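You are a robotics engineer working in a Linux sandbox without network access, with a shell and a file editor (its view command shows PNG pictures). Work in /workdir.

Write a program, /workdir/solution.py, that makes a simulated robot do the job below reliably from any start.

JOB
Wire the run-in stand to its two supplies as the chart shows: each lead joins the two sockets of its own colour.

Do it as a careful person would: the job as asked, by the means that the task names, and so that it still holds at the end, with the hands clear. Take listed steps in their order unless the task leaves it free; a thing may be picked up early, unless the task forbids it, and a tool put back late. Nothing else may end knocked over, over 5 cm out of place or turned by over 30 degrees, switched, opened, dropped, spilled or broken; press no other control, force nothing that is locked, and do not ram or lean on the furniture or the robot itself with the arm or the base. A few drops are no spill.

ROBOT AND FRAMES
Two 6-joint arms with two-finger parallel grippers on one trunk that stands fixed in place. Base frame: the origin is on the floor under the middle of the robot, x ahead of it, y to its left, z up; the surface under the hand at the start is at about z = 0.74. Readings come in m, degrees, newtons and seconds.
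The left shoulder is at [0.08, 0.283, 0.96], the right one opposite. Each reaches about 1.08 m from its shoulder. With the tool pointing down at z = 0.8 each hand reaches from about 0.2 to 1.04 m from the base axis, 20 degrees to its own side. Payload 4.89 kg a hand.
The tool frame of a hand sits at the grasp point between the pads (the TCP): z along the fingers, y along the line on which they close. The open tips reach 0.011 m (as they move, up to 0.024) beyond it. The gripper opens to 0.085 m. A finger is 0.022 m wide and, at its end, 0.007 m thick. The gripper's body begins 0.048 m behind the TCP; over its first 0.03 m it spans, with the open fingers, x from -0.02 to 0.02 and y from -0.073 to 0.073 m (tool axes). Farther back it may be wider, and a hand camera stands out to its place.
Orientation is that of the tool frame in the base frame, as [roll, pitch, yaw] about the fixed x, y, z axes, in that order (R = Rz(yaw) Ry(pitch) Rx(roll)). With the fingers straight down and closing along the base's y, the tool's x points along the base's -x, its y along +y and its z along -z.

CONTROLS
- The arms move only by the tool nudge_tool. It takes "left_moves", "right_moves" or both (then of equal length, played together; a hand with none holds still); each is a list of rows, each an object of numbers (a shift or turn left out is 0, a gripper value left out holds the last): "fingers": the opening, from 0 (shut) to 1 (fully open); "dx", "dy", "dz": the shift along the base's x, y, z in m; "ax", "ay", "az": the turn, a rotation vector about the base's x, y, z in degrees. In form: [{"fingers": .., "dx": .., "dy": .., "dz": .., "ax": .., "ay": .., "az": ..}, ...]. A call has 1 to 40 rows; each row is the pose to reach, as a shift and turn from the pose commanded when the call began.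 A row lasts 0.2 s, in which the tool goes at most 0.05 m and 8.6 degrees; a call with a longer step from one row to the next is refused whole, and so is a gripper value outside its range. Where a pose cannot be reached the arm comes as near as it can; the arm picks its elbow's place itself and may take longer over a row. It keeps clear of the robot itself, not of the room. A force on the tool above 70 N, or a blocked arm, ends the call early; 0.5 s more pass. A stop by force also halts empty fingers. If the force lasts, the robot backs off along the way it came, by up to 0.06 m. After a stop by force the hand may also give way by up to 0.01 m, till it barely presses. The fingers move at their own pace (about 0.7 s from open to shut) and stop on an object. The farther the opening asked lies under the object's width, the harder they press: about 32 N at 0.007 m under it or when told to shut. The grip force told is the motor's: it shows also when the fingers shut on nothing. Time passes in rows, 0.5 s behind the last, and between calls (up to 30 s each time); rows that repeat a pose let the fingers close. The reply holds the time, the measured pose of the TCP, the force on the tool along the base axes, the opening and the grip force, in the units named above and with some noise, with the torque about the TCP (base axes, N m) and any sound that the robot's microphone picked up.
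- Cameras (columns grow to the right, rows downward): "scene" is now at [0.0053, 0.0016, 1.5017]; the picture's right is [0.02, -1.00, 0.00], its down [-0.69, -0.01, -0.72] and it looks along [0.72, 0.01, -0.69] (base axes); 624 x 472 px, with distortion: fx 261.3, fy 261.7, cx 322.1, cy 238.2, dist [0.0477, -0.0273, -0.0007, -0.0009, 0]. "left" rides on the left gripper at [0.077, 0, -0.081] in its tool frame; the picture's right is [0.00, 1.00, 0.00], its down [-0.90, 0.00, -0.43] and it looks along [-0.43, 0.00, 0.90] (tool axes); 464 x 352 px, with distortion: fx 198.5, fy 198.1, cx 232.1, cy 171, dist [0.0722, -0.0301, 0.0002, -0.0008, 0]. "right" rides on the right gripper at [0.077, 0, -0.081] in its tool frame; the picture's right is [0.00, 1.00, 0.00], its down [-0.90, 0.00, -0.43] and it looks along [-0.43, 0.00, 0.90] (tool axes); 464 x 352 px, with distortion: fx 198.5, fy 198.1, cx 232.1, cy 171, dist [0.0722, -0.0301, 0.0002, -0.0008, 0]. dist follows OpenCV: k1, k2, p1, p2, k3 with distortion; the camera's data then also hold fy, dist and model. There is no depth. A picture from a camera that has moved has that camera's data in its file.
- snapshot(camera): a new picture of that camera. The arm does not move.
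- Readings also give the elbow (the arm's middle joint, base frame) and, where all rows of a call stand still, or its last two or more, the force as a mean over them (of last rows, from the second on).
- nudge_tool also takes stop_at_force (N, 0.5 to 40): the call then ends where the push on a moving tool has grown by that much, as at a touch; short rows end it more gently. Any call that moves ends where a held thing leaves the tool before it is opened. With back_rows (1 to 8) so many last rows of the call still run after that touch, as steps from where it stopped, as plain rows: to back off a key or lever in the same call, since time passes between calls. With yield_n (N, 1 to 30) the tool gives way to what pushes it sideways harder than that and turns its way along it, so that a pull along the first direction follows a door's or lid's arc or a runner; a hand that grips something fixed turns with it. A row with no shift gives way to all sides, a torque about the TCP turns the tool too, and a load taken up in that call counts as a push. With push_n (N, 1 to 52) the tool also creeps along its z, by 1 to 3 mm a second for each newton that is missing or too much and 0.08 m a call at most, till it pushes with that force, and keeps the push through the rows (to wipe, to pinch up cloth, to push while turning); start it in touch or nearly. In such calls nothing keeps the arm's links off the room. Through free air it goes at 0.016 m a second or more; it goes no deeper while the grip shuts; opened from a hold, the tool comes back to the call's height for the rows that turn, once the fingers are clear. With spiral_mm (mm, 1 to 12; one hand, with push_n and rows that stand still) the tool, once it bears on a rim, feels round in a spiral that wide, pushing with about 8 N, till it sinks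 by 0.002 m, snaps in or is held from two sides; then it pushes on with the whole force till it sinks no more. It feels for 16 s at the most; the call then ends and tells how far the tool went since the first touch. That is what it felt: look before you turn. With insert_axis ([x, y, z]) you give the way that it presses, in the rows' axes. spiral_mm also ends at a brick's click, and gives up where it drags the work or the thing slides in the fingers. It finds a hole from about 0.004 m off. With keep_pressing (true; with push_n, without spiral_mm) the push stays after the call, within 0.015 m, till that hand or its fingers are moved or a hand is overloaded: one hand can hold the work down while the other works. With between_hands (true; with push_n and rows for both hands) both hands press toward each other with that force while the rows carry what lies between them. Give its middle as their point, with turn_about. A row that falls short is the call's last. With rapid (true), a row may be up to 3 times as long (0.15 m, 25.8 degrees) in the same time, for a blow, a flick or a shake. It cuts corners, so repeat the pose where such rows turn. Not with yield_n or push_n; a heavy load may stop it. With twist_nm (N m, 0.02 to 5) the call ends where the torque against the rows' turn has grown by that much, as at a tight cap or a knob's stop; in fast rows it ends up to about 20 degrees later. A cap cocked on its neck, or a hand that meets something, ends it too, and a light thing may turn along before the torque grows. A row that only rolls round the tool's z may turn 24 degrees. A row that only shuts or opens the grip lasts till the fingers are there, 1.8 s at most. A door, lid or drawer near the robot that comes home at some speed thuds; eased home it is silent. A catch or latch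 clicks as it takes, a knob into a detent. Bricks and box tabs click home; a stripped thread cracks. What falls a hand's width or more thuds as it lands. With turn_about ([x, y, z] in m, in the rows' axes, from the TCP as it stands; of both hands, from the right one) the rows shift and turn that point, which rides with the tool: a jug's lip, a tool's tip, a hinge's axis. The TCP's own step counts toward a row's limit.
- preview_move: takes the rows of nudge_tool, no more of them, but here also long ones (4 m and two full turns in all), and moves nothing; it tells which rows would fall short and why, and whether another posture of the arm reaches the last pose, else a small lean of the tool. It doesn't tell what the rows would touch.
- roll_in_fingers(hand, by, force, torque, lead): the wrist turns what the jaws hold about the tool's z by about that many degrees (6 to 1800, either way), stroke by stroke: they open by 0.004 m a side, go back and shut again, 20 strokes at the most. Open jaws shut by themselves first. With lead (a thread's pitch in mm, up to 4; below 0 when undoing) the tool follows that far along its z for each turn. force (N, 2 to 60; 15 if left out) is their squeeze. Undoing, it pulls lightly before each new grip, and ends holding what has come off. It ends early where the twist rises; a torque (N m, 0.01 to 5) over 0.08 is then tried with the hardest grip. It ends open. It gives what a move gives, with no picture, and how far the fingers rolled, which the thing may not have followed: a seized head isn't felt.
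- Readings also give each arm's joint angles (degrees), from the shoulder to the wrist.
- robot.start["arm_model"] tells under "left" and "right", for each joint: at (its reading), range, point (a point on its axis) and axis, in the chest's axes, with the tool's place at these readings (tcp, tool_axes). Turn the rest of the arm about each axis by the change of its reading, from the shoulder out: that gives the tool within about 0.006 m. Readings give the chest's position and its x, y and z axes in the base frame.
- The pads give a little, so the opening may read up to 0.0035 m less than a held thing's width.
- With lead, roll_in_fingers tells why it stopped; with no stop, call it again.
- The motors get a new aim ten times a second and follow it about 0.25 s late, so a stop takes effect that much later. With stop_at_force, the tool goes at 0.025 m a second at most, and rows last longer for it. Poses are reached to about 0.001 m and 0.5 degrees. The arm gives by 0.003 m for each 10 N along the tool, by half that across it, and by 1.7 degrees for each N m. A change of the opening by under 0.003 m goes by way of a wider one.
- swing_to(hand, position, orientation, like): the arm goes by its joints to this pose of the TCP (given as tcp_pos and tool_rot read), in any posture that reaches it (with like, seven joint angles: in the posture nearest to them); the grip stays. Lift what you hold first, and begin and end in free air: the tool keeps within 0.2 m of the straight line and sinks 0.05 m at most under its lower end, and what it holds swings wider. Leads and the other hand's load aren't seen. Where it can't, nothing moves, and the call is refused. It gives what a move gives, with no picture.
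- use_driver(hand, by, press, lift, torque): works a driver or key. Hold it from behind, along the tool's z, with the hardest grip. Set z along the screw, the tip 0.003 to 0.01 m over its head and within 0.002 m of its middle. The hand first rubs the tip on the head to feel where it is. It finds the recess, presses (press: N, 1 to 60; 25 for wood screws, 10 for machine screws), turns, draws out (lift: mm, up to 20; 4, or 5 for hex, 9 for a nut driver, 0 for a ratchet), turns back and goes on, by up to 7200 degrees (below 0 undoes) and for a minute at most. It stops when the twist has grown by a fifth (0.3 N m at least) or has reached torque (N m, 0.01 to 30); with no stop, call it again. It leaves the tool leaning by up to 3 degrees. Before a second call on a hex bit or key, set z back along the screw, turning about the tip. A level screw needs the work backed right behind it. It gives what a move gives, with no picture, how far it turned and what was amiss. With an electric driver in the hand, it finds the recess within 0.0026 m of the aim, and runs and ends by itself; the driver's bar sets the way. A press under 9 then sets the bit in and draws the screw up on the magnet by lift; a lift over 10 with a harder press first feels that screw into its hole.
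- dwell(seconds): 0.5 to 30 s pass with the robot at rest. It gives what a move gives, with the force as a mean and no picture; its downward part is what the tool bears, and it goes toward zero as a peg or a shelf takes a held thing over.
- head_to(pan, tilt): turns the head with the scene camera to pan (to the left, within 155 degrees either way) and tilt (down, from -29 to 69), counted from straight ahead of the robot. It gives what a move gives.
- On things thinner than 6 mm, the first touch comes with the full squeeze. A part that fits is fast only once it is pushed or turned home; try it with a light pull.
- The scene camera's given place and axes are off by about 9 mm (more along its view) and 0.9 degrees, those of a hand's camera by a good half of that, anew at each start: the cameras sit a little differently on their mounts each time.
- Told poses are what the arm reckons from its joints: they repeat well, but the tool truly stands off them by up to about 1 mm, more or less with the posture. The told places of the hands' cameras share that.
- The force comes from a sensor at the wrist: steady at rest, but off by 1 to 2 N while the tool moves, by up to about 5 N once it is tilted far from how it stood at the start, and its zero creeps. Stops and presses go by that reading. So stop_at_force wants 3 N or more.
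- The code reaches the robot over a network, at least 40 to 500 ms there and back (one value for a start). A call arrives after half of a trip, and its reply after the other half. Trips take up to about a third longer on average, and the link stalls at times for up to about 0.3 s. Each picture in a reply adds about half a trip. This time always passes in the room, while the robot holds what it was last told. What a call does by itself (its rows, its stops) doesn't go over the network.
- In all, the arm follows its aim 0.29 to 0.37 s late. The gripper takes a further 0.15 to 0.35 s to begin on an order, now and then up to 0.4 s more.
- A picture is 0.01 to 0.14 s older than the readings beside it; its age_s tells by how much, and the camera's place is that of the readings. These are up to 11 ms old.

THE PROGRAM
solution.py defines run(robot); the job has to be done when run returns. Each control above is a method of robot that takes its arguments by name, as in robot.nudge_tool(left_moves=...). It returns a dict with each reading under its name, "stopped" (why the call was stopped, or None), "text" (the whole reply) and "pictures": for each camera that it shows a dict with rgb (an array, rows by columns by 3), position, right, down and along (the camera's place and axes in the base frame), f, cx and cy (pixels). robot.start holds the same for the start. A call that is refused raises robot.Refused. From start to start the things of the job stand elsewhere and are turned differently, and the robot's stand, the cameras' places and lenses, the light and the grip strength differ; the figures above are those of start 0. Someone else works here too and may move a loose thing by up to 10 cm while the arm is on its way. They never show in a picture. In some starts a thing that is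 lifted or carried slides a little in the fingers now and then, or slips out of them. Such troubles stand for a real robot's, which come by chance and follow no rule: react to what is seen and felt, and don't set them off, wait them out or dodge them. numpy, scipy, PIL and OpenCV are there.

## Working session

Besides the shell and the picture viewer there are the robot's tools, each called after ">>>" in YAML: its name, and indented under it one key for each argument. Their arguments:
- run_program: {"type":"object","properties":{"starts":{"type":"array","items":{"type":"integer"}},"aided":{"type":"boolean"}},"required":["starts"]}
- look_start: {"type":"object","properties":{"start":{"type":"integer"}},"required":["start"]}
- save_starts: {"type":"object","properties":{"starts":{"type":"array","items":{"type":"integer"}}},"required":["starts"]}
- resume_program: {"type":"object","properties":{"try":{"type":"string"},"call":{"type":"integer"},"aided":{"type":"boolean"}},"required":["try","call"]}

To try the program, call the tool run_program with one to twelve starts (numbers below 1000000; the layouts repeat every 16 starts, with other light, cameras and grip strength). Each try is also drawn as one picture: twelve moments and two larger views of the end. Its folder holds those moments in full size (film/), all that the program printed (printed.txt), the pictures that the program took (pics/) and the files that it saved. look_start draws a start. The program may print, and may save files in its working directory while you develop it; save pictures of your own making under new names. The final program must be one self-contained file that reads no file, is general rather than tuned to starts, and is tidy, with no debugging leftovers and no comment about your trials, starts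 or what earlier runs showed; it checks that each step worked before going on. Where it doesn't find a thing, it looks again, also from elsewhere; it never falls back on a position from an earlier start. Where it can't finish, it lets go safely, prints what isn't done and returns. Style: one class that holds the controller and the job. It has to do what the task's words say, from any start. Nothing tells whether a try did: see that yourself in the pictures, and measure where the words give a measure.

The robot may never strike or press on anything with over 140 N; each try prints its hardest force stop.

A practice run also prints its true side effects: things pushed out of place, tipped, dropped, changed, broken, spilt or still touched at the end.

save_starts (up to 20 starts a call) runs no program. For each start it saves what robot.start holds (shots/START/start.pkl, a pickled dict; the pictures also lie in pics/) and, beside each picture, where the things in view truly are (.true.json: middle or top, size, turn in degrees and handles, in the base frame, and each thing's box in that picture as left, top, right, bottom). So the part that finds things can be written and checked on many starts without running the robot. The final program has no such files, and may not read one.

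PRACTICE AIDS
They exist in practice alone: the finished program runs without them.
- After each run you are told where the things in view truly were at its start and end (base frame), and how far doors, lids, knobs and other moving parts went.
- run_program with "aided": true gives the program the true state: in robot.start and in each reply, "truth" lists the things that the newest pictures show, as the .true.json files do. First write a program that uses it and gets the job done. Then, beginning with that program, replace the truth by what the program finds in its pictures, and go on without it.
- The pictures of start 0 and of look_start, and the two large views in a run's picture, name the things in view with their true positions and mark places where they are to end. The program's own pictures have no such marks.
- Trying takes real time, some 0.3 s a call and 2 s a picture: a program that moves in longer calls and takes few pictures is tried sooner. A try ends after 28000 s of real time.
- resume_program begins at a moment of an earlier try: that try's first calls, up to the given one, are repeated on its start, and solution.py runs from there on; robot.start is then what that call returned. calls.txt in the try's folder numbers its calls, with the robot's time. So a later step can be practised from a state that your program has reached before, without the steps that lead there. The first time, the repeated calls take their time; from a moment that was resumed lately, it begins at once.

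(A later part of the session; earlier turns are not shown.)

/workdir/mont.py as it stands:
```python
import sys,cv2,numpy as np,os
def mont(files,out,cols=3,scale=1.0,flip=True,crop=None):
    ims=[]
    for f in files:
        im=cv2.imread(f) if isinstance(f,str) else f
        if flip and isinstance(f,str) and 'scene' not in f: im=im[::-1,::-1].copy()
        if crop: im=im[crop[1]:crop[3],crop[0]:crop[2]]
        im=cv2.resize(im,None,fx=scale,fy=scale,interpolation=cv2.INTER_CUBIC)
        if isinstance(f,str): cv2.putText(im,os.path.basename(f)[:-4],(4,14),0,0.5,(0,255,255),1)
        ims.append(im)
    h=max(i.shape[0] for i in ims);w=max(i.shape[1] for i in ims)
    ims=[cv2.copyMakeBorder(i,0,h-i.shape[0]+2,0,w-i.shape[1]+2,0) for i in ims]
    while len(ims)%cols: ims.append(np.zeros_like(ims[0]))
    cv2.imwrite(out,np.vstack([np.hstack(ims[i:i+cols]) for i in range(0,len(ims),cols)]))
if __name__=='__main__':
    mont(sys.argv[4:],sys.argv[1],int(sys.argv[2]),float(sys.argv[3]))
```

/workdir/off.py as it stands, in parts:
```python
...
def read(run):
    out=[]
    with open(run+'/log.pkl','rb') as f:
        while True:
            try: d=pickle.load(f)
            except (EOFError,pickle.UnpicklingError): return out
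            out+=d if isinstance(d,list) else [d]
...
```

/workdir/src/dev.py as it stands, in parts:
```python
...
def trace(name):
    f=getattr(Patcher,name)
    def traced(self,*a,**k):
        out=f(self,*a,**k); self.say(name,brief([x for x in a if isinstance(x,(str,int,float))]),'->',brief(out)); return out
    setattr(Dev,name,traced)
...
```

```bash
cd /workdir && cat src/35_tangle.py
```

```text
    # ---------------------------------------------------------------- judging what lies on what

    def patch_of_table(self, hand, place, yaw, along, across, height=CABLE_RADIUS):
        """A level grid of points, laid out from a place by a heading."""
        offsets = np.stack(np.meshgrid(along, across, indexing="ij"), -1)
        return np.r_[place[:2], self.table[hand] + height] + offsets @ self.axes(yaw)[:2]

    def glance(self, views, points, kind="thin"):
        """How strongly these points show each colour, each taken from the nearest view that has it in sight."""
        seen = {colour: np.zeros(points.shape[:-1], np.float32) for colour in COLOURS}
        nearest = np.full(points.shape[:-1], np.inf)
        for view in views:
            distance = np.linalg.norm(points - view.eye, axis=-1)
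            shown = (distance < nearest) & (self.sample(view, view.hidden.astype(np.float32), points, 1.0) < 0.01)
            nearest[shown] = distance[shown]
            layers = self.sample(view, np.dstack([getattr(view, kind)[colour] for colour in COLOURS]), points[shown])
            for colour, layer in zip(COLOURS, layers.T):
                seen[colour][shown] = layer
        return seen

    @staticmethod
    def apart(mask):
        """Each cell's distance from a mask on the table's grid."""
        return cv2.distanceTransform(np.uint8(~mask), cv2.DIST_L2, 5) * CELL

    def ground(self, views):
        """The leads on the table before the boxes, as seen from above: rows run towards the boxes."""
        hand = views[0].hand
        points = self.patch_of_table(hand, self.bench.place, self.bench.yaw, np.arange(-0.5, 0.1, CELL),
                                     np.arange(-0.7, 0.59, CELL))
        seen = self.glance(views, points)
        masks = {}
        for colour, layer in seen.items():
            clear = self.apart(np.max([other for name, other in seen.items() if name != colour], 0) > 0.3) > 0.003
            marks, count = ndimage.label(layer > 0.22, np.ones((3, 3)))
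            mask = (ndimage.sum((layer > 0.35) & clear, marks, np.arange(count + 1)) > 8)[marks] & (marks > 0)
            marks = ndimage.label(self.apart(mask) < 0.025)[0]
            masks[colour] = mask & (marks == np.argmax(np.bincount(marks[mask], minlength=1)))
        return SimpleNamespace(hand=hand, views=views, points=points, masks=masks,
                               likeness=self.glance(views, points, "likeness"))

    def lying_on(self, ground, colour):
        """The leads that cross over this one: they cut its picture in two."""
        own, likeness = ground.masks[colour], ground.likeness
        apart = self.apart(own)
        above = set()
        for name, mask in ground.masks.items():
            if name != colour and np.any(mask & (apart < 0.006)):
                pieces = ndimage.label(own | ((apart < 0.008) & (likeness[colour] > np.maximum(likeness[name], 0.1))),
                                       np.ones((3, 3)))[0]
                beside = sum(self.apart(own & (pieces == k)) < 0.013 for k in np.unique(pieces[own]))
                if np.any(mask & (beside > 1)):
                    above.add(name)
        return above

    @staticmethod
    def along_lead(points, starts):
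        """How far each point of a lead is from the nearest of these places, going along the cable."""
        gaps = cdist(points, points)
        links = np.maximum(np.where(gaps < 0.012, gaps, 0), minimum_spanning_tree(gaps).toarray())
        return dijkstra(links, directed=False, indices=cdist(starts, points).argmin(1), min_only=True)

    def box_room(self, hand, place, turn, but=None):
        """The least room between the boxes and the opened gripper or its camera in this pose."""
        camera = CAMERA + 0.025 * np.array([(x, y, z) for x in (-1, 1) for y in (-1, 1) for z in (-1, 1)])
        parts = [(p[:, None] * share + p[None] * (1 - share)).reshape(-1, 3)
                 for p in self.finger_parts(STRADDLE) + [camera] for share in (0.5, 0.25)]
        points = place + np.concatenate(parts) @ turn.T
        rooms = []
        for name, box in self.boxes.items():
            if name != but:
                ahead, left, _ = ((points - box.place) @ self.axes(box.yaw).T).T
                rooms.append(np.max([-ahead, ahead - BOX_DEPTH, np.abs(left) - box.half,
                                     points[:, 2] - self.table[hand] - BOX_HEIGHT], 0).min())
        return min(rooms)

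    def surroundings(self, view, plug):
        """The colours round a plug on a grid, with each cell's distance ahead of the body's front and from its axis."""
        along, across = np.arange(-0.046, 0.0155, 0.001), np.arange(-0.032, 0.0325, 0.001)
        seen = self.glance([view], self.patch_of_table(view.hand, plug.place, plug.yaw, along, across, 0.008))
        return (seen, *np.meshgrid(along, np.abs(across), indexing="ij"))

    def tip_clearance(self, view, plug):
        """How far above the table the fingertips have to stay beside a plug: higher where a cable runs there."""
        seen, s, t = self.surroundings(view, plug)
        under_tips = (np.max(list(seen.values()), 0) > 0.3) & (t > 0.0085) & (t < 0.021) & (s > -0.031) & (s < -0.002)
        return 2 * CABLE_RADIUS + 0.001 if under_tips.sum() > 4 else 0.0016

    def hindrance(self, view, plug):
        """What keeps the fingers from taking this plug, or None; the view has to be from above it."""
        if abs(plug.yaw) > 150 or abs(plug.yaw - self.bearing(view.hand, plug.place)) > 155:
            return "points away"
        if self.box_room(view.hand, *self.hold_pose(plug.place, plug.yaw)) < 0.004:
            return "too near a box"
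        seen, s, t = self.surroundings(view, plug)
        foreign = np.max([layer for colour, layer in seen.items() if colour != plug.colour], 0) > 0.45
        if np.sum(foreign & (t < 0.004) & (s > -0.024) & (s < -0.003)) > 10:
            return "under a cable"
        beside = (np.max(list(seen.values()), 0) > 0.45) & (t > 0.0085)
        if np.any(ndimage.binary_opening(beside, self.disc(4)) & (t < 0.02) & (s > -0.031) & (s < -0.002)):
            return "beside a plug"
        room = np.where(s < 0, (s > -0.036) & (t < 0.024), (s < 0.012) & (t < 0.01))
        for colour in {socket.colour for socket in self.sockets if socket.wired}:
            aside = t > np.where(s < 0, 0.011, 0.007)
            if np.sum((seen[colour] > 0.35) & room & aside) > 12:
                return "by a wired cable"
        return None

    @staticmethod
    def disc(radius):
        return np.hypot(*np.mgrid[-radius:radius + 1, -radius:radius + 1]) <= radius

    def cable_headings(self, views, colour, places):
        """The cable's heading at those of these places where the fingers can take it and nothing else; elsewhere NaN."""
        yaws = np.arange(-90, 90, 10)
        frames = np.array([self.axes(yaw)[:2] for yaw in yaws])
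        line = [(s, 0) for s in np.arange(-0.009, 0.0091, 0.003)]
        area = np.array([(s, t) for s in np.arange(-0.014, 0.0141, 0.004) for t in np.arange(-0.018, 0.0181, 0.002)])
        on, around = (self.glance(views, places[:, None, None] + np.einsum("pk,ykd->ypd", offsets, frames))
                      for offsets in (line, area))
        foreign = np.max([layer for name, layer in around.items() if name != colour], 0).max(2)
        under_tips = around[colour][:, :, (np.abs(area[:, 1]) > 0.007) & (np.abs(area[:, 0]) < 0.012)].max(2)
        score = np.where((foreign < 0.35) & (under_tips < 0.3), on[colour].mean(2), 0)
        return np.where(score.max(1) > 0.38, yaws[score.argmax(1)], np.nan)
```

```bash
cd /workdir && sed -n 1,260p src/40_job.py
```

```text
    # ---------------------------------------------------------------- looking about

    def spot(self, hand, ahead, outward, up=0.0):
        """A place counted from the foot of the stand's face, outward to this hand's side."""
        foot = np.r_[self.bench.place[:2], self.table[hand]]
        return foot + np.array([ahead, outward * SIDE[hand], up]) @ self.axes(self.bench.yaw)

    def located(self, hand, places):
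        """How far ahead of the stand's face these places are, and how far outward."""
        ahead, left, _ = self.axes(self.bench.yaw)
        return (places - self.bench.place) @ ahead, (places - self.bench.place) @ left * SIDE[hand]

    def over(self, hand, place, turn, gap=None):
        """Goes to a pose by way of a height that clears the boxes."""
        here, now = self.pose(hand)
        safe = self.table[hand] + 0.145
        rise = self.within_reach(hand, np.r_[here[:2], max(here[2], safe)], now)
        return self.travel(hand, (rise, now), (np.r_[place[:2], max(place[2], safe)], turn), (place, turn), gap=gap)

    def take_over(self, hand):
        """Puts the working hand aside, unless it is this one."""
        if self.working not in (hand, None):
            self.over(self.working, np.array([0.5, 0.45 * SIDE[self.working], 1.1]), self.attitude(0, 0))
        self.working = hand

    def look_down(self, hand, spot, height, tilt=-8, yaw=None):
        """A picture from above a spot on the table, or from as near to it as the arm gets."""
        turn = self.attitude(self.bench.yaw if yaw is None else yaw, tilt)
        place = np.r_[spot[:2], self.table[hand] + height] - turn @ CAMERA
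        self.over(hand, self.within_reach(hand, place, turn), turn, STRADDLE)
        return self.paint(self.look(hand))

    def scan(self, hand, colours):
        """Pictures of this hand's half of the table; from more places if a lead is missing or keeps giving trouble."""
        def views(*spots):
            return [self.look_down(hand, self.spot(hand, ahead, outward), 0.3) for ahead, outward in spots]

        ground = self.ground(views((-0.14, 0.1), (-0.33, 0.1), (-0.33, 0.38), (-0.14, 0.38)))
        if any(not ground.masks[colour].any() or self.records[colour].tries % 4 == 3 for colour in colours):
            ground = self.ground(ground.views + views((-0.03, 0.48), (-0.1, 0.24), (-0.2, -0.1)))
        return ground

    def loose_plugs(self, views, colour):
        """The plugs of a colour that lie about, without those that sit in sockets."""
        wired = self.sockets_of(colour, wired=True)
        plugs = []
        for view in views:
            seated = [self.project(view, s.place - 0.012 * self.axes(s.yaw)[0]) for s in wired]
            for plug in self.find_plugs(view, colour):
                pixel = self.project(view, self.middle(plug))
                if plug.misfit < 0.15 and all(np.linalg.norm(pixel - at) > 8 for at in seated):
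                    plug.view = view
                    plugs.append(plug)
        return self.distinct(plugs)[:2 - len(wired)]

    def plug_offset(self, view, colour, place, yaw, ways, hidden):
        """How far along these ways from a place a level plug shows; None if it doesn't show."""
        def pose(offset):
            return np.r_[place + offset @ ways, yaw, 0]

        offset = np.zeros(len(ways))
        for _ in range(3):
            patch = self.plug_patch(view, colour, pose(offset), hidden)
            if not patch:
                return None
            offset = self.solve(lambda x: self.patch_misses(patch, pose(x)), offset, np.full(len(ways), 1e-4))
        return offset @ ways if patch.own.sum() > 20 else None

    def looks_seated(self, view, socket):
        """Whether a plug of the socket's colour shows in it, and doesn't stick out."""
        ahead = self.axes(socket.yaw)[:1]
        ring = self.silhouette(view, [socket.place + self.circles(socket.yaw, [RING_RADIUS], 16)[0]], 1)
        offset = self.plug_offset(view, socket.colour, socket.place, socket.yaw, ahead, view.fingers | ring)
        return offset is not None and abs(offset @ ahead[0]) < 0.0055

    def inspect(self, hand):
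        """Looks whether the boxes have moved and the plugs still sit home, and feels for those in doubt."""
        view = self.look_down(hand, self.spot(hand, -0.1, 0.15), 0.25, 15)
        for name in (hand, "stand"):
            self.follow_box(view, name)
        doubtful = [s for s in self.sockets if s.hand == hand and s.wired
                    and (hand in self.shaken or not self.looks_seated(view, s))]
        self.shaken.discard(hand)
        for socket in doubtful:
            self.reseat(socket)

    # ---------------------------------------------------------------- handling a plug

    def hold_pose(self, place, yaw, pitch=0.0, roll=0.0):
        """The tool's pose when it holds a plug that has this place, heading and rise, rolled about the plug's axis."""
        axes = self.axes(yaw, pitch)
        spin = self.spin(axes[0], roll)
        return place + spin @ (HOLD @ axes), spin @ self.attitude(yaw, TILT + pitch)

    def roll_for(self, socket):
        """The least roll that keeps the gripper off the neighbouring box and the socket within reach."""
        def cost(roll):
            pose = self.hold_pose(socket.place, socket.yaw, roll=roll)
            return (abs(roll) + 5000 * max(0.012 - self.box_room(socket.hand, *pose, but=socket.box), 0)
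                    + 2000 * self.overreach(socket.hand, *pose))

        return min(range(-30, 31, 5), key=cost)

    def grip_plug(self, hand):
        self.shift(hand, np.zeros(3), gap=0.0)
        return self.holds_plug(hand)

    def holds_plug(self, hand):
        return 0.0105 < self.gap(hand) < 0.0135

    def let_go(self, hand):
        self.shift(hand, np.zeros(3), gap=STRADDLE)
        place, turn = self.pose(hand)
        self.travel(hand, (place - 0.035 * turn[:, 2], turn), step=0.015)

    def size_up(self, top, plug):
        """Goes above a plug and measures how it lies; one that seems tipped or propped up is seen from the side too."""
        hand = top.hand
        rest = self.table[hand] + PLUG_RADIUS
        place, turn = self.hold_pose(plug.place, plug.yaw)
        if not self.over(hand, place + 0.068 * UP, turn, STRADDLE):
            return None
        views = [top, self.paint(self.look(hand))]
        level, free = (self.fit_plug(views, plug.colour, plug.pose, loose) for loose in (1, 5))
        if not level or level.misfit > 0.2 or level.seen < 0.5:
            return None
        if free and (abs(free.pitch) > 4 or abs(free.place[2] - rest) > 0.0025):
            sides = [self.middle(level) + side * self.axes(level.yaw)[1] for side in (-0.16, 0.16)]
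            side = min(sides, key=lambda at: np.linalg.norm(at - self.spot(hand, -0.25, 0.25)))
            views.insert(0, self.look_down(hand, side, 0.24, yaw=level.yaw))
            if not self.over(hand, place + 0.068 * UP, turn):
                return None
            flat, free = (self.fit_plug(views, plug.colour, level.pose, loose) for loose in (0.1, 5))
            if flat and free and free.misfit < 0.9 * flat.misfit and abs(free.pitch) < 35:
                free.place[2] = max(free.place[2], rest - 0.0003)
                return free
        level.place[2], level.pitch = rest, 0.0
        return level

    def pick(self, hand, plug):
        """Takes a plug by its body; gives it as last seen, with how far short of the full depth it is held, or None."""
        top = self.look_down(hand, self.middle(plug), 0.24)
        plug = min(self.loose_plugs([top], plug.colour), key=lambda p: np.linalg.norm(p.place - plug.place), default=None)
        plug = plug and not self.hindrance(top, plug) and self.size_up(top, plug)
        if not plug:
            return None
        full, turn = self.hold_pose(plug.place, plug.yaw, plug.pitch)
        lowest = min((full + turn @ (x, 0, FINGER_TIP))[2] for x in (-0.011, 0.011))
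        place = full + max(self.table[hand] + self.tip_clearance(top, plug) - lowest, 0) * UP
        if self.travel(hand, (place + 0.018 * UP, turn), step=0.02):
            self.shift(hand, place - self.pose(hand)[0], step=0.004, stop_at_force=5)
            plug.short = self.pose(hand)[0][2] - full[2]
            if plug.short < 0.005 and self.grip_plug(hand):
                return plug
        self.let_go(hand)
        return None

    def carry(self, hand, plug, socket, roll):
        """Lifts the plug clear and brings it before and above the socket."""
        place, turn = self.pose(hand)
        goal, goal_turn = self.hold_pose(socket.place - 0.045 * self.axes(socket.yaw)[0], socket.yaw, roll=roll)
        start = place - 0.012 * self.axes(plug.yaw)[0] + 0.008 * UP
        top = self.table[hand] + CARRY_HEIGHT + HOLD[2]
        way = [(start, turn), (np.r_[start[:2], top], turn)]
        ahead = self.axes(self.bench.yaw)[0]
        limit = min(s.place @ ahead for s in self.sockets if s.hand == hand) - 0.075
        for corner, corner_turn in ((start, turn), (goal, goal_turn)):
            way.append((np.r_[(corner - max(corner @ ahead - limit, 0) * ahead)[:2], top], corner_turn))
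        return self.travel(hand, *way, (np.r_[goal[:2], top], goal_turn), step=0.02) and self.holds_plug(hand)

    def held_offset(self, hand, plug, socket, roll):
        """How the held plug is shifted from its intended place in the fingers; None if it isn't seen."""
        view = self.paint(self.look(hand))
        place, turn = view.tool
        ahead = self.axes(socket.yaw)[0]
        low = -plug.short * self.spin(ahead, roll) @ UP
        front = place - self.hold_pose(np.zeros(3), socket.yaw, roll=roll)[0] + low
        offset = self.plug_offset(view, socket.colour, front, socket.yaw, np.array([ahead, turn[:, 1]]), view.hidden)
        return None if offset is None else low + offset

    def push_home(self, hand, home, turn, ahead):
        """Pushes the held plug straight ahead; tells whether it snapped in."""
        for _ in range(2):
            if self.holds_plug(hand):
                here = self.pose(hand)[0]
                self.travel(hand, (here + ((home - here) @ ahead + 0.009) * ahead, turn), step=0.002, stop_at_force=22)
                if self.heard("snap"):
                    return True
        return False

    def insert(self, hand, plug, socket, roll):
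        """Puts the held plug into a socket, feeling for the hole if the straight way fails."""
        offset = self.held_offset(hand, plug, socket, roll)
        if offset is None:
            return False
        ahead, left, _ = self.axes(socket.yaw)
        home, turn = self.hold_pose(socket.place - offset + max(offset @ ahead, 0) * ahead, socket.yaw, roll=roll)
        back = (0.018 + max(offset @ ahead, 0)) * ahead
        self.travel(hand, (home - back, turn), step=0.012)
        aside = self.find_hole(self.look(hand), socket)
        if aside is None and not socket.doubted:
            socket.doubted = True
        else:
            if abs(aside or 0) > 0.0015:
                home = home + aside * left
                self.travel(hand, (home - back, turn))
            if self.push_home(hand, home, turn, ahead):
                return True
            self.travel(hand, (home - back, turn), step=0.005)
            if self.holds_plug(hand):
                self.shift(hand, 0.012 * ahead, step=0.002, stop_at_force=4)
                self.nudge(hand, np.zeros((3, 6)), push_n=16, spiral_mm=5, insert_axis=ahead.tolist())
                if self.heard("snap") or self.push_home(hand, home, turn, ahead):
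                    return True
        self.travel(hand, (home - 0.035 * ahead, turn), step=0.005)
        return False

    def put_back(self, hand, place, yaw):
        """Lays the held plug down here."""
        place, turn = self.hold_pose(place, yaw)
        here, now = self.pose(hand)
        top = self.table[hand] + CARRY_HEIGHT + HOLD[2]
        away = np.r_[here[:2], top] - 0.03 * self.axes(self.bench.yaw)[0]
        self.travel(hand, (away, now), (np.r_[place[:2], top], turn), (place + 0.016 * UP, turn), step=0.02)
        self.shift(hand, -0.013 * UP, step=0.004, stop_at_force=4)

    def plug_in(self, hand, plug, socket):
        """Takes a plug from the table to its socket; tells whether it is in."""
        record = self.records[socket.colour]
        plug = self.pick(hand, plug)
        if not plug:
            record.balked = True
            return False
        roll = self.roll_for(socket)
        socket.wired = bool(self.carry(hand, plug, socket, roll) and self.insert(hand, plug, socket, roll))
        if not socket.wired and self.gap(hand) > 0.002:
            self.put_back(hand, plug.place, plug.yaw)
            record.misses += 1
            record.balked = record.misses % 2 == 0
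        self.let_go(hand)
        return socket.wired

    def grip_seated(self, socket):
        """Takes the plug that is in a socket; gives the tool's pose, or None if the fingers find no plug."""
        hand = socket.hand
        place, turn = self.hold_pose(socket.place - 0.002 * self.axes(socket.yaw)[0], socket.yaw, roll=self.roll_for(socket))
        if (self.over(hand, place - 0.035 * turn[:, 2], turn, STRADDLE)
                and self.travel(hand, (place, turn), step=0.005, stop_at_force=6)):
            socket.wired = self.grip_plug(hand)
            if socket.wired:
                return place, turn
        return None

    def reseat(self, socket):
        """Presses a plug home once more, or finds that it has left its socket."""
        pose = self.grip_seated(socket)
        if pose:
            self.push_home(socket.hand, *pose, self.axes(socket.yaw)[0])
        self.let_go(socket.hand)
```

```bash
cd /workdir && sed -n 260,505p src/40_job.py; cat src/dev.py src/devrun.py src/traced.txt; cat an.sh tr.sh ev.py
```

```text
        self.let_go(socket.hand)

    def unplug(self, socket):
        """Draws a plug out of its socket again and lays it down before it."""
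        hand, ahead = socket.hand, self.axes(socket.yaw)[0]
        if self.grip_seated(socket):
            shaken = self.shaken
            self.shift(hand, -0.03 * ahead, step=0.003)
            self.shaken, socket.wired = shaken, False
            self.put_back(hand, np.r_[(socket.place - 0.09 * ahead)[:2], self.table[hand] + 0.018], socket.yaw)
        self.let_go(hand)

    # ---------------------------------------------------------------- handling a cable

    def grip_cable(self, hand, colour, place, yaw):
        """Takes a cable near this place, on the table or where it juts out over the edge."""
        turn = self.attitude(yaw, 0)
        self.records[colour].bad_holds.append(place)
        if not self.over(hand, place + 0.085 * UP, turn, 0.016):
            return False
        view = self.paint(self.look(hand))
        steps = np.arange(-0.01, 0.0101, 0.001)
        places = self.patch_of_table(hand, place, yaw, steps[::4], steps).reshape(-1, 3)
        places = places[~np.isnan(self.cable_headings([view], colour, places))]
        if not len(places):
            return False
        self.travel(hand, (places.mean(0) + (FINGER_TIP + 0.006) * UP, turn), step=0.02)
        if not self.shift(hand, -0.022 * UP, step=0.002, stop_at_force=3):
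            self.shift(hand, 0.0005 * UP)
        self.shift(hand, np.zeros(3), gap=0.0)
        if 0.0012 < self.gap(hand) < 0.0045:
            self.records[colour].bad_holds.clear()
            return True
        self.let_go(hand)
        return False

    def trail(self, hand, hang, end, yaw):
        """The tool's places while it trails a hanging length of lead onto the table, and the share of its lean at each."""
        level = np.r_[end[:2], self.table[hand] + FINGER_TIP]
        return [(level + (hang + 0.05) * UP, 0.5)] + [
            (level + reach * min(hang, LOOP_LENGTH) * self.axes(yaw)[0] + height * hang * UP, share)
            for reach, height, share in ((1.3, 1.12, 0.5), (0.9, 0.94, 0.5), (0.57, 0.69, 0.7), (0.29, 0.41, 1), (0, 0.12, 1))]

    def lay_down(self, hand, hang, end, yaw, turn, lean):
        """Lifts the held cable till its plugs hang free, and trails them onto the table so that they point this way."""
        here, now = self.pose(hand)
        way = [(place, self.spin(self.axes(yaw)[1], -share * lean) @ turn) for place, share in self.trail(hand, hang, end, yaw)]
        inward = self.axes(self.bench.yaw)[0] * max(-0.29 - self.located(hand, here)[0], 0)
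        done = (self.travel(hand, (np.r_[(here + inward)[:2], way[0][0][2]], now), step=0.015)
                and self.travel(hand, *way, step=0.02))
        self.let_go(hand)
        return done

    def free_lane(self, ground, colour):
        """How far out, beside the supply, a lead can be laid clear of the others."""
        hand = ground.hand
        ahead, outward = self.located(hand, self.other_leads(ground, colour))
        weights = np.where(ahead > -0.2, 1, 0.1) * CELL ** 2
        edge = self.located(hand, self.boxes[hand].place)[1] + self.boxes[hand].half
        lanes = np.arange(edge + 0.09, 0.511 if hand == "left" else 0.6, 0.01)
        return min(lanes, default=0.51, key=lambda lane: lane + 500 * weights[np.abs(outward - lane) < 0.06].sum())

    @staticmethod
    def other_leads(ground, colour):
        return ground.points[np.any([mask for name, mask in ground.masks.items() if name != colour], 0)]

    def holds_on(self, ground, lead):
        """A lead's points, its loose end, their distance from that along the cable, and its heading where it can be taken."""
        own = ground.points[ground.masks[lead.colour]][::3]
        heads = [self.middle(plug) for plug in lead.plugs]
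        if not heads:
            seated = [s.place for s in self.sockets_of(lead.colour, wired=True)]
            heads = [own[self.along_lead(own, seated).argmax()] if seated else own[-1]]
        yaws = self.cable_headings(ground.views, lead.colour, own)
        for place in self.records[lead.colour].bad_holds[-3:]:
            yaws[np.linalg.norm(own - place, axis=1) < 0.012] = np.nan
        return own, np.mean(heads, 0), self.along_lead(own, heads), yaws

    def lay_aside(self, ground, lead):
        """Draws a lead out by its loop and lays it down beside the supply, plugs ahead."""
        hand = ground.hand
        own, head, far, yaws = self.holds_on(ground, lead)
        off = np.abs(far - min(far.max(), LOOP_LENGTH))
        k = np.argmin(off + np.isnan(yaws))
        if np.isnan(yaws[k]) or not self.grip_cable(hand, lead.colour, own[k], yaws[k]):
            return False
        here, turn = self.pose(hand)
        x, y, _ = head - own[off.argmin()]
        heading = np.degrees(np.arctan2(y, x))
        draw = np.clip(self.located(hand, here)[0] + 0.33, 0, 0.1)
        drawn = np.r_[(here - draw * self.axes(heading)[0])[:2], self.table[hand] + FINGER_TIP + 0.03]
        if not self.travel(hand, (drawn, turn), step=0.015):
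            self.let_go(hand)
            return False
        square = self.spin(UP, np.clip(self.bench.yaw - heading, -60, 60)) @ turn
        end = self.spot(hand, -0.3, self.free_lane(ground, lead.colour))
        end[0] = max(end[0], SHOULDER[0] + FOLD + WRIST / 2)
        lean = np.degrees(np.arcsin(min((end[0] - SHOULDER[0] - FOLD) / WRIST, 0.7)))
        return self.lay_down(hand, LOOP_LENGTH + off[k], end, self.bench.yaw, square, lean)

    def tow(self, ground, lead):
        """Moves the loose end of a half-wired lead to a clear place, without straining the cable."""
        hand = ground.hand
        seated = self.sockets_of(lead.colour, wired=True)[0].place
        own, head, far, yaws = self.holds_on(ground, lead)
        slack = self.along_lead(own, [seated]) - 0.05
        lifted = np.hypot(np.linalg.norm((own - seated)[:, :2], axis=1), far + 0.075 - SOCKET_HEIGHT)
        fit = ~np.isnan(yaws) & (far > 0.05) & (far < 0.15) & (lifted < slack)
        k = np.argmin(far + ~fit)
        if not fit[k]:
            return False
        hang = far[k] + 0.025
        heading = yaws[k] + 180 * ((head - own[k]) @ self.axes(yaws[k])[0] < 0)
        others = self.other_leads(ground, lead.colour)[::5]

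        def cost(end, yaw):
            plug = end + far[k] * self.axes(yaw)[0]
            ahead, outward = self.located(hand, plug)
            room = np.linalg.norm((others - plug)[:, :2], axis=1).min(initial=0.07)
            return 10 * (max(ahead + 0.12, 0) + max(outward - 0.52, 0)) - room - 0.1 * np.linalg.norm(end - seated)

        choices = [(self.spot(hand, ahead, self.located(hand, seated)[1] + outward), self.bench.yaw + swing * SIDE[hand])
                   for ahead in np.arange(-0.3, -0.14, 0.025) for outward in np.arange(0, 0.26, 0.025) for swing in (30, 60, 90)]
        choices = [choice for choice in choices if all(np.linalg.norm(place - FINGER_TIP * UP - seated) < slack[k]
                                                       for place, _ in self.trail(hand, hang, *choice))]
        if not choices:
            return False
        end, yaw = min(choices, key=lambda choice: cost(*choice))
        by = (yaw - heading + 180) % 360 - 180
        grip = min((yaws[k] - 180, yaws[k], yaws[k] + 180), key=lambda g: max(abs(g), abs(g + by)))
        if not self.grip_cable(hand, lead.colour, own[k], grip):
            return False
        self.lay_down(hand, hang, end, yaw, self.attitude(grip + by, 0), 0)
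        return True

    # ---------------------------------------------------------------- the job

    def sockets_of(self, colour, wired):
        return [s for s in self.sockets if s.colour == colour and s.wired == wired]

    def first_move(self, free, plugs, sockets):
        """The cost, plug and socket of the best beginning: a short way, on which the cable stays off the other plug."""
        def cost(plug, socket):
            total = np.linalg.norm(socket.place - plug.place)
            for other in plugs:
                if other is not plug:
                    ahead, left, _ = self.axes(plug.yaw)
                    bend = socket.place - 0.08 * self.axes(socket.yaw)[0]
                    path = np.r_[np.linspace(socket.place, bend, 10), np.linspace(bend, plug.place - 0.17 * ahead, 30)]
                    nearest = min((path - self.middle(other))[:, :2], key=np.linalg.norm)
                    room = np.linalg.norm(nearest) * np.sign(nearest @ left[:2] * ((plug.place - other.place) @ left))
                    total += 20 * max(0.04 - room, 0)
            return total

        return min(((cost(plug, socket), plug, socket) for plug in free for socket in sockets), key=lambda move: move[0])

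    def rate(self, ground, colour):
        """How a lead lies, the first move if it can be wired as it lies, and how good a next choice it is."""
        record, sockets = self.records[colour], self.sockets_of(colour, wired=False)
        plugs = self.loose_plugs(ground.views, colour)
        free = [plug for plug in plugs if not self.hindrance(plug.view, plug)]
        choosy = len(sockets) == 2 and record.laid < 2 and record.tries < 5
        above = self.lying_on(ground, colour) if choosy else set()
        move = self.first_move(free, plugs, sockets) if free and not above and not record.balked else None
        if move and choosy and not record.laid and (len(free) < 2 or move[0] > 0.33):
            move = None
        loose = {name for name in above if len(self.sockets_of(name, wired=False)) == 2}
        outward = max((self.located(ground.hand, plug.place)[1] for plug in plugs), default=0)
        cost = 100 * len(sockets) + 3 * len(loose) + (not move) - 0.1 * outward
        return SimpleNamespace(colour=colour, plugs=plugs, free=len(free), above=above, loose=loose, move=move, cost=cost)

    def advance(self, ground, lead):
        """Wires a lead if it lies well; else brings it to lie well."""
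        hand, record = ground.hand, self.records[lead.colour]
        seated = self.sockets_of(lead.colour, wired=True)
        record.tries += 1
        record.balked = False
        if lead.move:
            _, plug, socket = lead.move
            if self.plug_in(hand, plug, socket):
                for other in lead.plugs:
                    if other is not plug:
                        self.plug_in(hand, other, self.sockets_of(lead.colour, wired=False)[0])
                        record.balked = False
        elif not ground.masks[lead.colour].any():
            record.tries += 2
        elif not seated:
            record.laid += self.lay_aside(ground, lead)
        elif record.tows < 2 and self.tow(ground, lead):
            record.tows += 1
        else:
            self.unplug(seated[0])
            record.tows, record.balked = 0, True

    def work(self, hand, may_wait):
        """One round: checks what is wired, then advances the uppermost lead. Tells "done", "waiting" or "worked"."""
        self.take_over(hand)
        self.inspect(hand)
        colours = {s.colour for s in self.sockets
                   if s.hand == hand and not s.wired and self.records[s.colour].tries < TRIES_PER_LEAD}
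        if not colours:
            return "done"
        ground = self.scan(hand, colours)
        lead = min((self.rate(ground, colour) for colour in sorted(colours)), key=lambda lead: lead.cost)
        if may_wait and lead.loose - colours:
            return "waiting"
        self.advance(ground, lead)
        return "worked"

    def wire_all(self, hands):
        """Works round by round, till each hand has looked and found nothing left to do."""
        outcome, unchecked = "worked", set(hands)
        for _ in range(ROUNDS):
            if outcome != "worked":
                hands = hands[::-1]
            try:
                outcome = self.work(hands[-1], may_wait=outcome == "worked")
            except (self.robot.Refused, ValueError) as trouble:
                print("A step was broken off:", trouble)
                self.set_down(hands[-1])
                outcome = "worked"
            if outcome == "worked":
                unchecked = set(hands)
            elif outcome == "done":
                unchecked = (unchecked - {hands[-1]}) | (self.shaken & set(hands))
                if not unchecked:
                    return

    def set_down(self, hand):
        """Lowers whatever the hand holds till it bears, and lets it go."""
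        if 0.001 < self.gap(hand) < 0.016:
            self.shift(hand, min(self.table[hand] + FINGER_TIP + 0.01 - self.pose(hand)[0][2], 0) * UP, stop_at_force=4)
            self.let_go(hand)

    def run(self):
        hands = [hand for hand in SIDE if any(self.survey(hand, closer) for closer in (0, 0.02, -0.02))]
        if hands:
            self.bench = SimpleNamespace(place=self.boxes["stand"].place, yaw=self.boxes["stand"].yaw)
            self.wire_all(hands)
        self.take_over(None)
        undone = [colour for colour in COLOURS if len(self.sockets_of(colour, wired=True)) < 2]
        print("Not wired: " + ", ".join(undone) if undone else "All leads are wired.")

import pickle, time, sys, functools
np.set_printoptions(precision=4, suppress=True, linewidth=200)
def brief(o):
    if isinstance(o,(list,tuple)): return '['+' '.join(brief(x) for x in o)+']'
    if isinstance(o,SimpleNamespace):
        if hasattr(o,'rgb'): return 'view'
        return '<'+' '.join(f'{k}={brief(v)}' for k,v in vars(o).items() if k not in ('views','pose','hand','view','wired'))+'>'
    if isinstance(o,float): return f'{o:.4g}'
    if isinstance(o,np.ndarray) and o.size>12: return 'arr'
    return str(o).replace('\n','')
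class Counter:
    def __init__(s,robot): s._r=robot; s.n=0; s.start=robot.start; s.Refused=robot.Refused
    def __getattr__(s,k):
        f=getattr(s._r,k)
        def g(*a,**kw):
            s.n+=1; return f(*a,**kw)
        return g
class Dev(Patcher):
    def __init__(self, robot):
        super().__init__(Counter(robot)); self.log=[]; self.t0=time.time(); self.tr=open('trace.txt','w'); self.states={}
    def say(self,*a): print(*a,file=self.tr,flush=True)
    def who(self):
        f=sys._getframe(2)
        while f.f_code.co_name in ('nudge','travel','shift','look','who','traced','<lambda>'): f=f.f_back
        return f.f_code.co_name
    def nudge(self, hand, steps, gap=None, **o):
        ok=super().nudge(hand, steps, gap, **o); r=self.now
        extra=[l[:110] for l in r['text'].split('\n') if not l.startswith(('left_','right_','chest','head','clock','left joints','right joints'))]
        self.say(f'  #{self.robot.n}',self.who(),hand[0],r['clock'],r[hand+'_tcp_pos'],r[hand+'_tool_rot'],'F',np.round(r[hand+'_contact_force'],1),'gap',r[hand+'_finger_gap'],*extra)
        return ok
    def look(self, hand):
        v=super().look(hand)
        d=dict(vars(v)); d['rgb']=v.rgb.astype(np.uint8); d['tag']=f'{self.who()} #{self.robot.n}'; d['cam']=hand; d['call']=self.robot.n
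        d['wired']=[s.wired for s in self.sockets]
        self.say(f'  #{self.robot.n} pic {len(self.log)}',self.who())
        self.log.append(0); d['sockets']=self.sockets
        with open('log.pkl','ab') as f: pickle.dump(d,f)
        pickle.dump({k:getattr(self,k) for k in ('mount','table','boxes','sockets','bench') if hasattr(self,k)},open('state.pkl','wb'))
        return v
    def adjust(self, hand, rows):
        out=super().adjust(hand, rows); self.say('adjust',hand,brief(out),[[len(g) for g in r] for r in rows]); return out
    def save(self):
        pickle.dump({k:getattr(self,k) for k in ('mount','table','boxes','sockets','bench') if hasattr(self,k)},open('state.pkl','wb'))
        print('real',round(time.time()-self.t0),'cpu',round(time.process_time()),'sim',self.now['clock'],'wired',sum(bool(s.wired) for s in self.sockets))
def trace(name):
    f=getattr(Patcher,name)
    def traced(self,*a,**k):
        out=f(self,*a,**k); self.say(name,brief([x for x in a if isinstance(x,(str,int,float))]),'->',brief(out)); return out
    setattr(Dev,name,traced)
for n in TRACED:
    if hasattr(Patcher,n): trace(n)
def run(robot):
    j=Dev(robot)
    try: j.run()
    finally: j.save()
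survey pick carry held_offset insert rate hindrance grip_cable free_lane lay_aside lay_down tow plug_in roll_for find_hole box_move reseat unplug grip_seated tip_clearance size_up
#!/bin/bash
# an.sh RUNPREFIX : anomalies only
for r in $(ls runs | grep ^$1); do python3 ev.py $r | sed -E 's/\{#[0-9]+ push_home heard: snap\} ?//g' > tmp/e.txt; echo "$(head -1 tmp/e.txt) lay=$(grep -c lay_aside tmp/e.txt) shallow=$(grep -o shallow tmp/e.txt | wc -l)"; grep -E 'FAIL|False|\{|PITCH|tow|reseat|unplug|hole:None' tmp/e.txt | sed -E 's/\(by a wired cable\)/(w)/g; s/\(under a cable\)/(u)/g; s/\(beside a plug\)/(b)/g; s/stopped in row [0-9]+ \([a-z ]+\): //g; s/the held thing left the too[^}]*/LEFT/g' | cut -c1-${2:-260}; done
#!/bin/bash
# tr.sh RUN : short trace
grep -v -E ' pic |loose_plugs|look_down|survey|park|adjust' runs/$1/trace.txt | sed -E 's/stopped in row ([0-9]+) \([a-z ]+\): the force on the tool changed[^h]*h as was asked; the commanded pose now ?l?/STOP\1/; s/ +/ /g; s/colour=//g; s/place=//g' | cut -c1-${2:-220}
# ev.py RUN : events only
import sys,re
for run in sys.argv[1:]:
    print('==',run);n='';line=[]
    for l in open(f'runs/{run}/trace.txt'):
        l=l.strip();m=re.match(r'#(\d+) (\w+)',l)
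        if m:
            n=m[1]
            x=re.search(r'gap (\S+) (.+)',l)
            if x:
                t=x[2]
                t=re.sub(r'stopped in row \d+ \(\w+ hand\): the force on the tool changed by as much as was asked.*','F',t)
                if t=='F' and m[2]=='grip_cable': continue
                if t.startswith('heard: snap F'): continue
                line.append(f'{{#{n} {m[2]} {t[:70]}}}')
            continue
        m=re.match(r'(\w+) (\[.*?\]) -> (.*)',l)
        if not m: continue
        f,a,r=m.groups()
        if f=='rate':
            c=re.match(r'<colour=(\w+)',r)[1];ab=re.findall(r"'(\w+)'",re.search(r'above=(\S.*?) loose',r)[1])
            np_=re.search(r'plugs=\[(.*?)\] free=',r)[1].count('misfit');fr=re.search(r'free=(\d)',r)[1]
            mv='' if 'move=None' in r else '*'
            line.append(f"{c[:3]}{np_}/{fr}{mv}{'<'+','.join(x[:3] for x in ab) if ab else ''}")
        elif f=='hindrance':
            if r!='None': line.append('('+r+')')
        elif f=='pick':
            if r=='None': line.append(f'PICKFAIL#{n}')
            else: line.append('pick:'+re.search(r'colour=(\w+)',r)[1][:3]+re.search(r' yaw=(-?[\d.]+)',r)[1])
        elif f=='held_offset':
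            line.append('off'+(str([round(float(x)*1000,1) for x in r.strip('[]').split()]).replace(' ','') if r!='None' else 'None'))
        elif f in('insert','carry','survey','grip_cable','lay_down') :
            if r!='True': line.append(f.upper()+'FAIL')
        elif f=='roll_for':
            if r!='0': line.append('roll'+r)
        elif f=='find_hole':
            if r=='None' or abs(float(r))>0.0012: line.append('hole:'+r)
        elif f in('box_move',): pass
        elif f=='tip_clearance':
            if float(r)>0.002: line.append('shallow')
        elif f=='size_up':
            m=re.search(r'pitch=(\S+)',r)
            if not m: line.append('SIZEFAIL')
            elif float(m[1]): line.append('PITCH'+m[1]+'z'+re.search(r'place=\[(.*?)\]',r)[1].split()[2])
        elif f=='grip_seated': line.append('seated:'+r[:4])
        else:
            line.append(f"{f}:{r[:40]}#{n}")
            if f in('plug_in','lay_aside','tow','reseat','unplug'): print(' ',*line);line=[]
    print(' ',*line)
```

```bash
cd /workdir && ls runs | tail -15; python3 ev.py 013_start1014 | sed -E 's/\{#[0-9]+ push_home heard: snap\} ?//g' | cut -c1-330; cat tmp/v.py; cat tmp/g.py; cat sh.py | head -50
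```

```text
012_start29
012_start30
012_start41
013_start1000
013_start1003
013_start1004
013_start1007
013_start1008
013_start1009
013_start1011
013_start1012
013_start1014
013_start18
013_start23
013_start30
== 013_start1014
  ora2/2* pur2/2<blu whi2/2* pick:ora29.63 off[-0.6,1.4,-0.0] plug_in:True#61
  pick:ora-14.64 off[0.9,2.1,-0.2] plug_in:True#75
  (beside a plug) pur2/1<blu (by a wired cable) whi2/1 free_lane:0.3822#92 lay_aside:True#98
  (beside a plug) pur2/1<blu whi2/2* pick:whi-7.216 off[4.4,1.4,0.3] plug_in:True#122
  pick:whi-7.024 off[4.2,2.2,-0.0] plug_in:True#137
  (by a wired cable) (under a cable) pur2/0<whi,blu blu2/2* gre2/2* red2/2<yel yel2/2<red pick:gre-5.715 off[-0.1,0.8,0.2] plug_in:True#172
  pick:gre0.7008 off[0.0,0.4,-0.3] plug_in:True#187
  (by a wired cable) (by a wired cable) blu2/0<gre (by a wired cable) (by a wired cable) red2/0<gre,yel (by a wired cable) yel2/1<red free_lane:0.4318#204 lay_aside:True#211
  (beside a plug) (beside a plug) blu2/0 (by a wired cable) (by a wired cable) red2/0<yel (by a wired cable) yel2/1<red free_lane:0.4318#228 lay_aside:True#234
  blu2/2* (by a wired cable) (by a wired cable) red2/0<yel (by a wired cable) yel2/1 pick:blu13.51 roll-15 off[0.2,0.9,0.4] plug_in:True#258
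  pick:blu59.38 off[-0.2,0.6,0.3] plug_in:True#273
  (by a wired cable) (by a wired cable) red2/0<gre,blu,yel yel2/2* (by a wired cable) PICKFAIL#285 plug_in:False#285
  (by a wired cable) (by a wired cable) red2/0<gre,blu,yel yel2/2<red free_lane:0.4309#302 lay_aside:True#308
  red2/2* (by a wired cable) yel2/1 pick:red-16.41 off[-0.3,0.5,-0.1] plug_in:True#332
  pick:red36.97 off[-0.1,0.6,0.4] plug_in:True#347
  (by a wired cable) yel2/1 free_lane:0.4309#364 lay_aside:True#370
  (beside a plug) yel2/1* (beside a plug) PICKFAIL#382 plug_in:False#382
  (beside a plug) yel2/1 GRIP_CABLEFAIL lay_aside:False#400
  (beside a plug) yel2/1* (beside a plug) PICKFAIL#412 plug_in:False#412
  (beside a plug) yel2/1 GRIP_CABLEFAIL lay_aside:False#424
  (beside a plug) yel2/1* (beside a plug) PICKFAIL#436 plug_in:False#436
  (beside a plug) yel2/1 GRIP_CABLEFAIL lay_aside:False#454
  (beside a plug) yel2/1* (beside a plug) PICKFAIL#466 plug_in:False#466
  (beside a plug) yel2/1 free_lane:0.4309#483 lay_aside:True#490
  yel2/2* pick:yel68.7 off[0.3,0.4,0.0] plug_in:True#518
  pick:yel82.58 off[0.2,0.8,0.1] plug_in:True#532
  (by a wired cable) (points away) pur2/0<whi free_lane:0.3822#552 lay_aside:True#558
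  pur2/2* pick:pur-69.51 roll-25 off[1.8,1.4,-0.8] plug_in:True#586
  pick:pur-45.43 off[3.1,1.3,0.4] plug_in:True#600
 
# ortho views: v.py "[(run,[calls])]" cols ; nearest look_down at or after each call
import sys;sys.path.insert(0,'/workdir');sys.path.insert(0,'/workdir/tmp')
from off import *
from mont import mont
ims=[];cell=float(sys.argv[3]) if len(sys.argv)>3 else 0.0016
for run,calls in eval(sys.argv[1]):
    j,V=load('runs/'+run)
    for c in calls:
        n=1
        if isinstance(c,tuple): c,n=c
        P=[v for v in V if v.tag.startswith('look_down') and v.call>=c][:n]
        if not P: continue
        h=P[0].hand;sg=S.SIDE[h]
        ys=np.arange(0.62,-0.1,-cell) if sg>0 else np.arange(0.1,-0.62,-cell)
        pts=j.patch_of_table(h,j.bench.place,j.bench.yaw,np.arange(0.06,-0.45,-cell),ys)
        im=np.zeros(pts.shape,np.uint8);near=np.full(pts.shape[:2],9.)
        for v in P:
            j.paint(v);d=np.linalg.norm(pts-v.eye,axis=-1)+j.sample(v,v.fingers.astype(np.float32),pts,5.0)
            m=(d<near)&(d<3);near[m]=d[m];im[m]=j.sample(v,v.rgb,pts[m]).astype(np.uint8)[...,::-1]
        cv2.putText(im,f'{run[4:]} #{P[0].call}',(4,14),0,0.5,(0,255,255),1);ims.append(im)
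mont(ims,'tmp/a.png',int(sys.argv[2]),1.0)
import sys,re;sys.path.insert(0,'/workdir')
from off import *
from mont import mont
ims=[]
for run in sys.argv[1:]:
    j,V=load('runs/'+run)
    for l in open(f'runs/{run}/trace.txt'):
        m=re.match(r'\s*#(\d+) pic (\d+) grip_cable',l)
        if m and V[int(m[2])].gap>0.01: v=V[int(m[2])]
        m=re.match(r'grip_cable \[\w+ (\w+) (\S+)\] -> False',l)
        if m:
            p=v.tool[0].copy();p[2]=j.table[v.hand]+0.0018
            im=cv2.resize(v.rgb[:,:,::-1].astype(np.uint8),None,fx=1.5,fy=1.5,interpolation=cv2.INTER_CUBIC)
            c=j.project(v,j.patch_of_table(v.hand,p,float(m[2]),[-.01,.01],[-.01,.01]).reshape(-1,3)[[0,1,3,2]])
            cv2.polylines(im,[np.int32(c*1.5)],True,(0,0,0))
            im=im[::-1,::-1][100:480,200:500].copy();cv2.putText(im,f'{run[9:]} {v.call} {m[1]} {m[2]}',(4,14),0,0.5,(0,255,255),1);ims.append(im)
mont(ims,'tmp/a.png',6,1.0)
# sh.py RUN tagregex cols scale crop [slice]
import sys,re,cv2,numpy as np
from off import read
from mont import mont
L=read('runs/'+sys.argv[1])
cols=int(sys.argv[3]);sc=float(sys.argv[4]);crop=eval(sys.argv[5]) if len(sys.argv)>5 else None
sel=[(i,p) for i,p in enumerate(L) if re.search(sys.argv[2],p['tag'])]
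if len(sys.argv)>6:
    a,b=eval(sys.argv[6]); sel=[(i,p) for i,p in sel if a<=p['call']<=b]
ims=[]
for i,p in sel:
    im=p['rgb'][::-1,::-1,::-1]
    if crop: im=im[crop[1]:crop[3],crop[0]:crop[2]]
    im=cv2.resize(im.copy(),None,fx=sc,fy=sc,interpolation=cv2.INTER_CUBIC)
    cv2.putText(im,f"{i} {p['tag']}",(4,14),0,0.5,(0,255,255),1);ims.append(im)
mont(ims,'tmp/a.png',cols,1.0)
```

```bash
cd /workdir && python3 tmp/v.py "[('013_start1014',[(350,4),(372,4),(385,4),(492,4)])]" 2 0.0011
```

```text
(no output)
```

View /workdir/tmp/a.png

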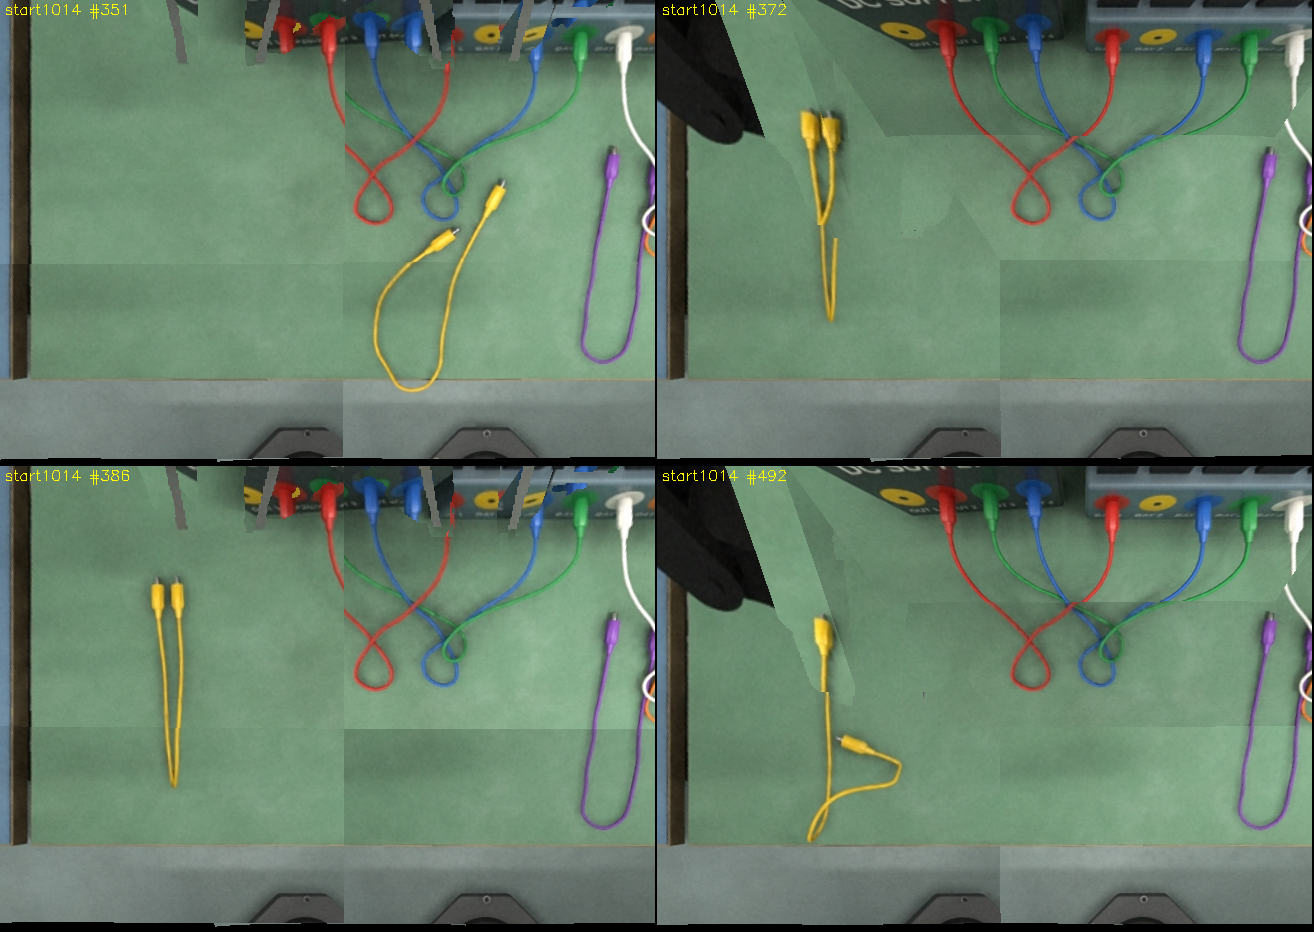

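```bash
cd /workdir && cat > tmp/ls.py <<'EOF'
import sys,re,os,pickle,numpy as np
rows=[]
for run in sorted(os.listdir('runs')):
    if run[:3] not in sys.argv[1:]: continue
    L=open(f'runs/{run}/trace.txt').read().split('\n')
    col=None;pend={}
    hind=[]
    for l in L:
        m=re.match(r'grip_cable \[(\w+) (\w+) (\S+)\] -> True',l)
        if m: col=m[2];g=float(m[3])
        m=re.match(r'\s*#(\d+) lay_down \w \S+ \[(.*?)\] \[(.*?)\]',l)
        if m: last=(m[1],[float(x) for x in m[3].split(',')])
        if l.startswith('lay_aside') and l.endswith('True'): pend[col]=(last,g)
        m=re.match(r'hindrance .*-> (.*)',l)
        if m and m[1]!='None': hind.append(m[1])
        m=re.match(r'rate .*<colour=(\w+)',l)
        if m:
            c=m[1]
            if c in pend:
                (n,rot),g=pend.pop(c)
                P=re.findall(r'place=\[(.*?)\] yaw=(\S+)',re.search(r'plugs=\[(.*?)\] free=',l)[1])
                pl=[np.array([float(x) for x in p.split()]) for p,_ in P]
                d=np.linalg.norm(pl[0]-pl[1]) if len(pl)==2 else -1
                yaw=(rot[2]+360)%360-180
                rows.append((abs(yaw),run[4:],n,c,g,round(d,3),[round(float(y)) for _,y in P],re.search(r'free=(\d)',l)[1],hind))
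            hind=[]
for r in sorted(rows): print(f'{r[0]:.0f}',*r[1:])
EOF
python3 tmp/ls.py 011 012 013 | cut -c1-130
```

```text
Traceback (most recent call last):
  File "/workdir/tmp/ls.py", line 13, in <module>
    if l.startswith('lay_aside') and l.endswith('True'): pend[col]=(last,g)
                                                                    ^^^^
NameError: name 'last' is not defined. Did you mean: 'list'?
```

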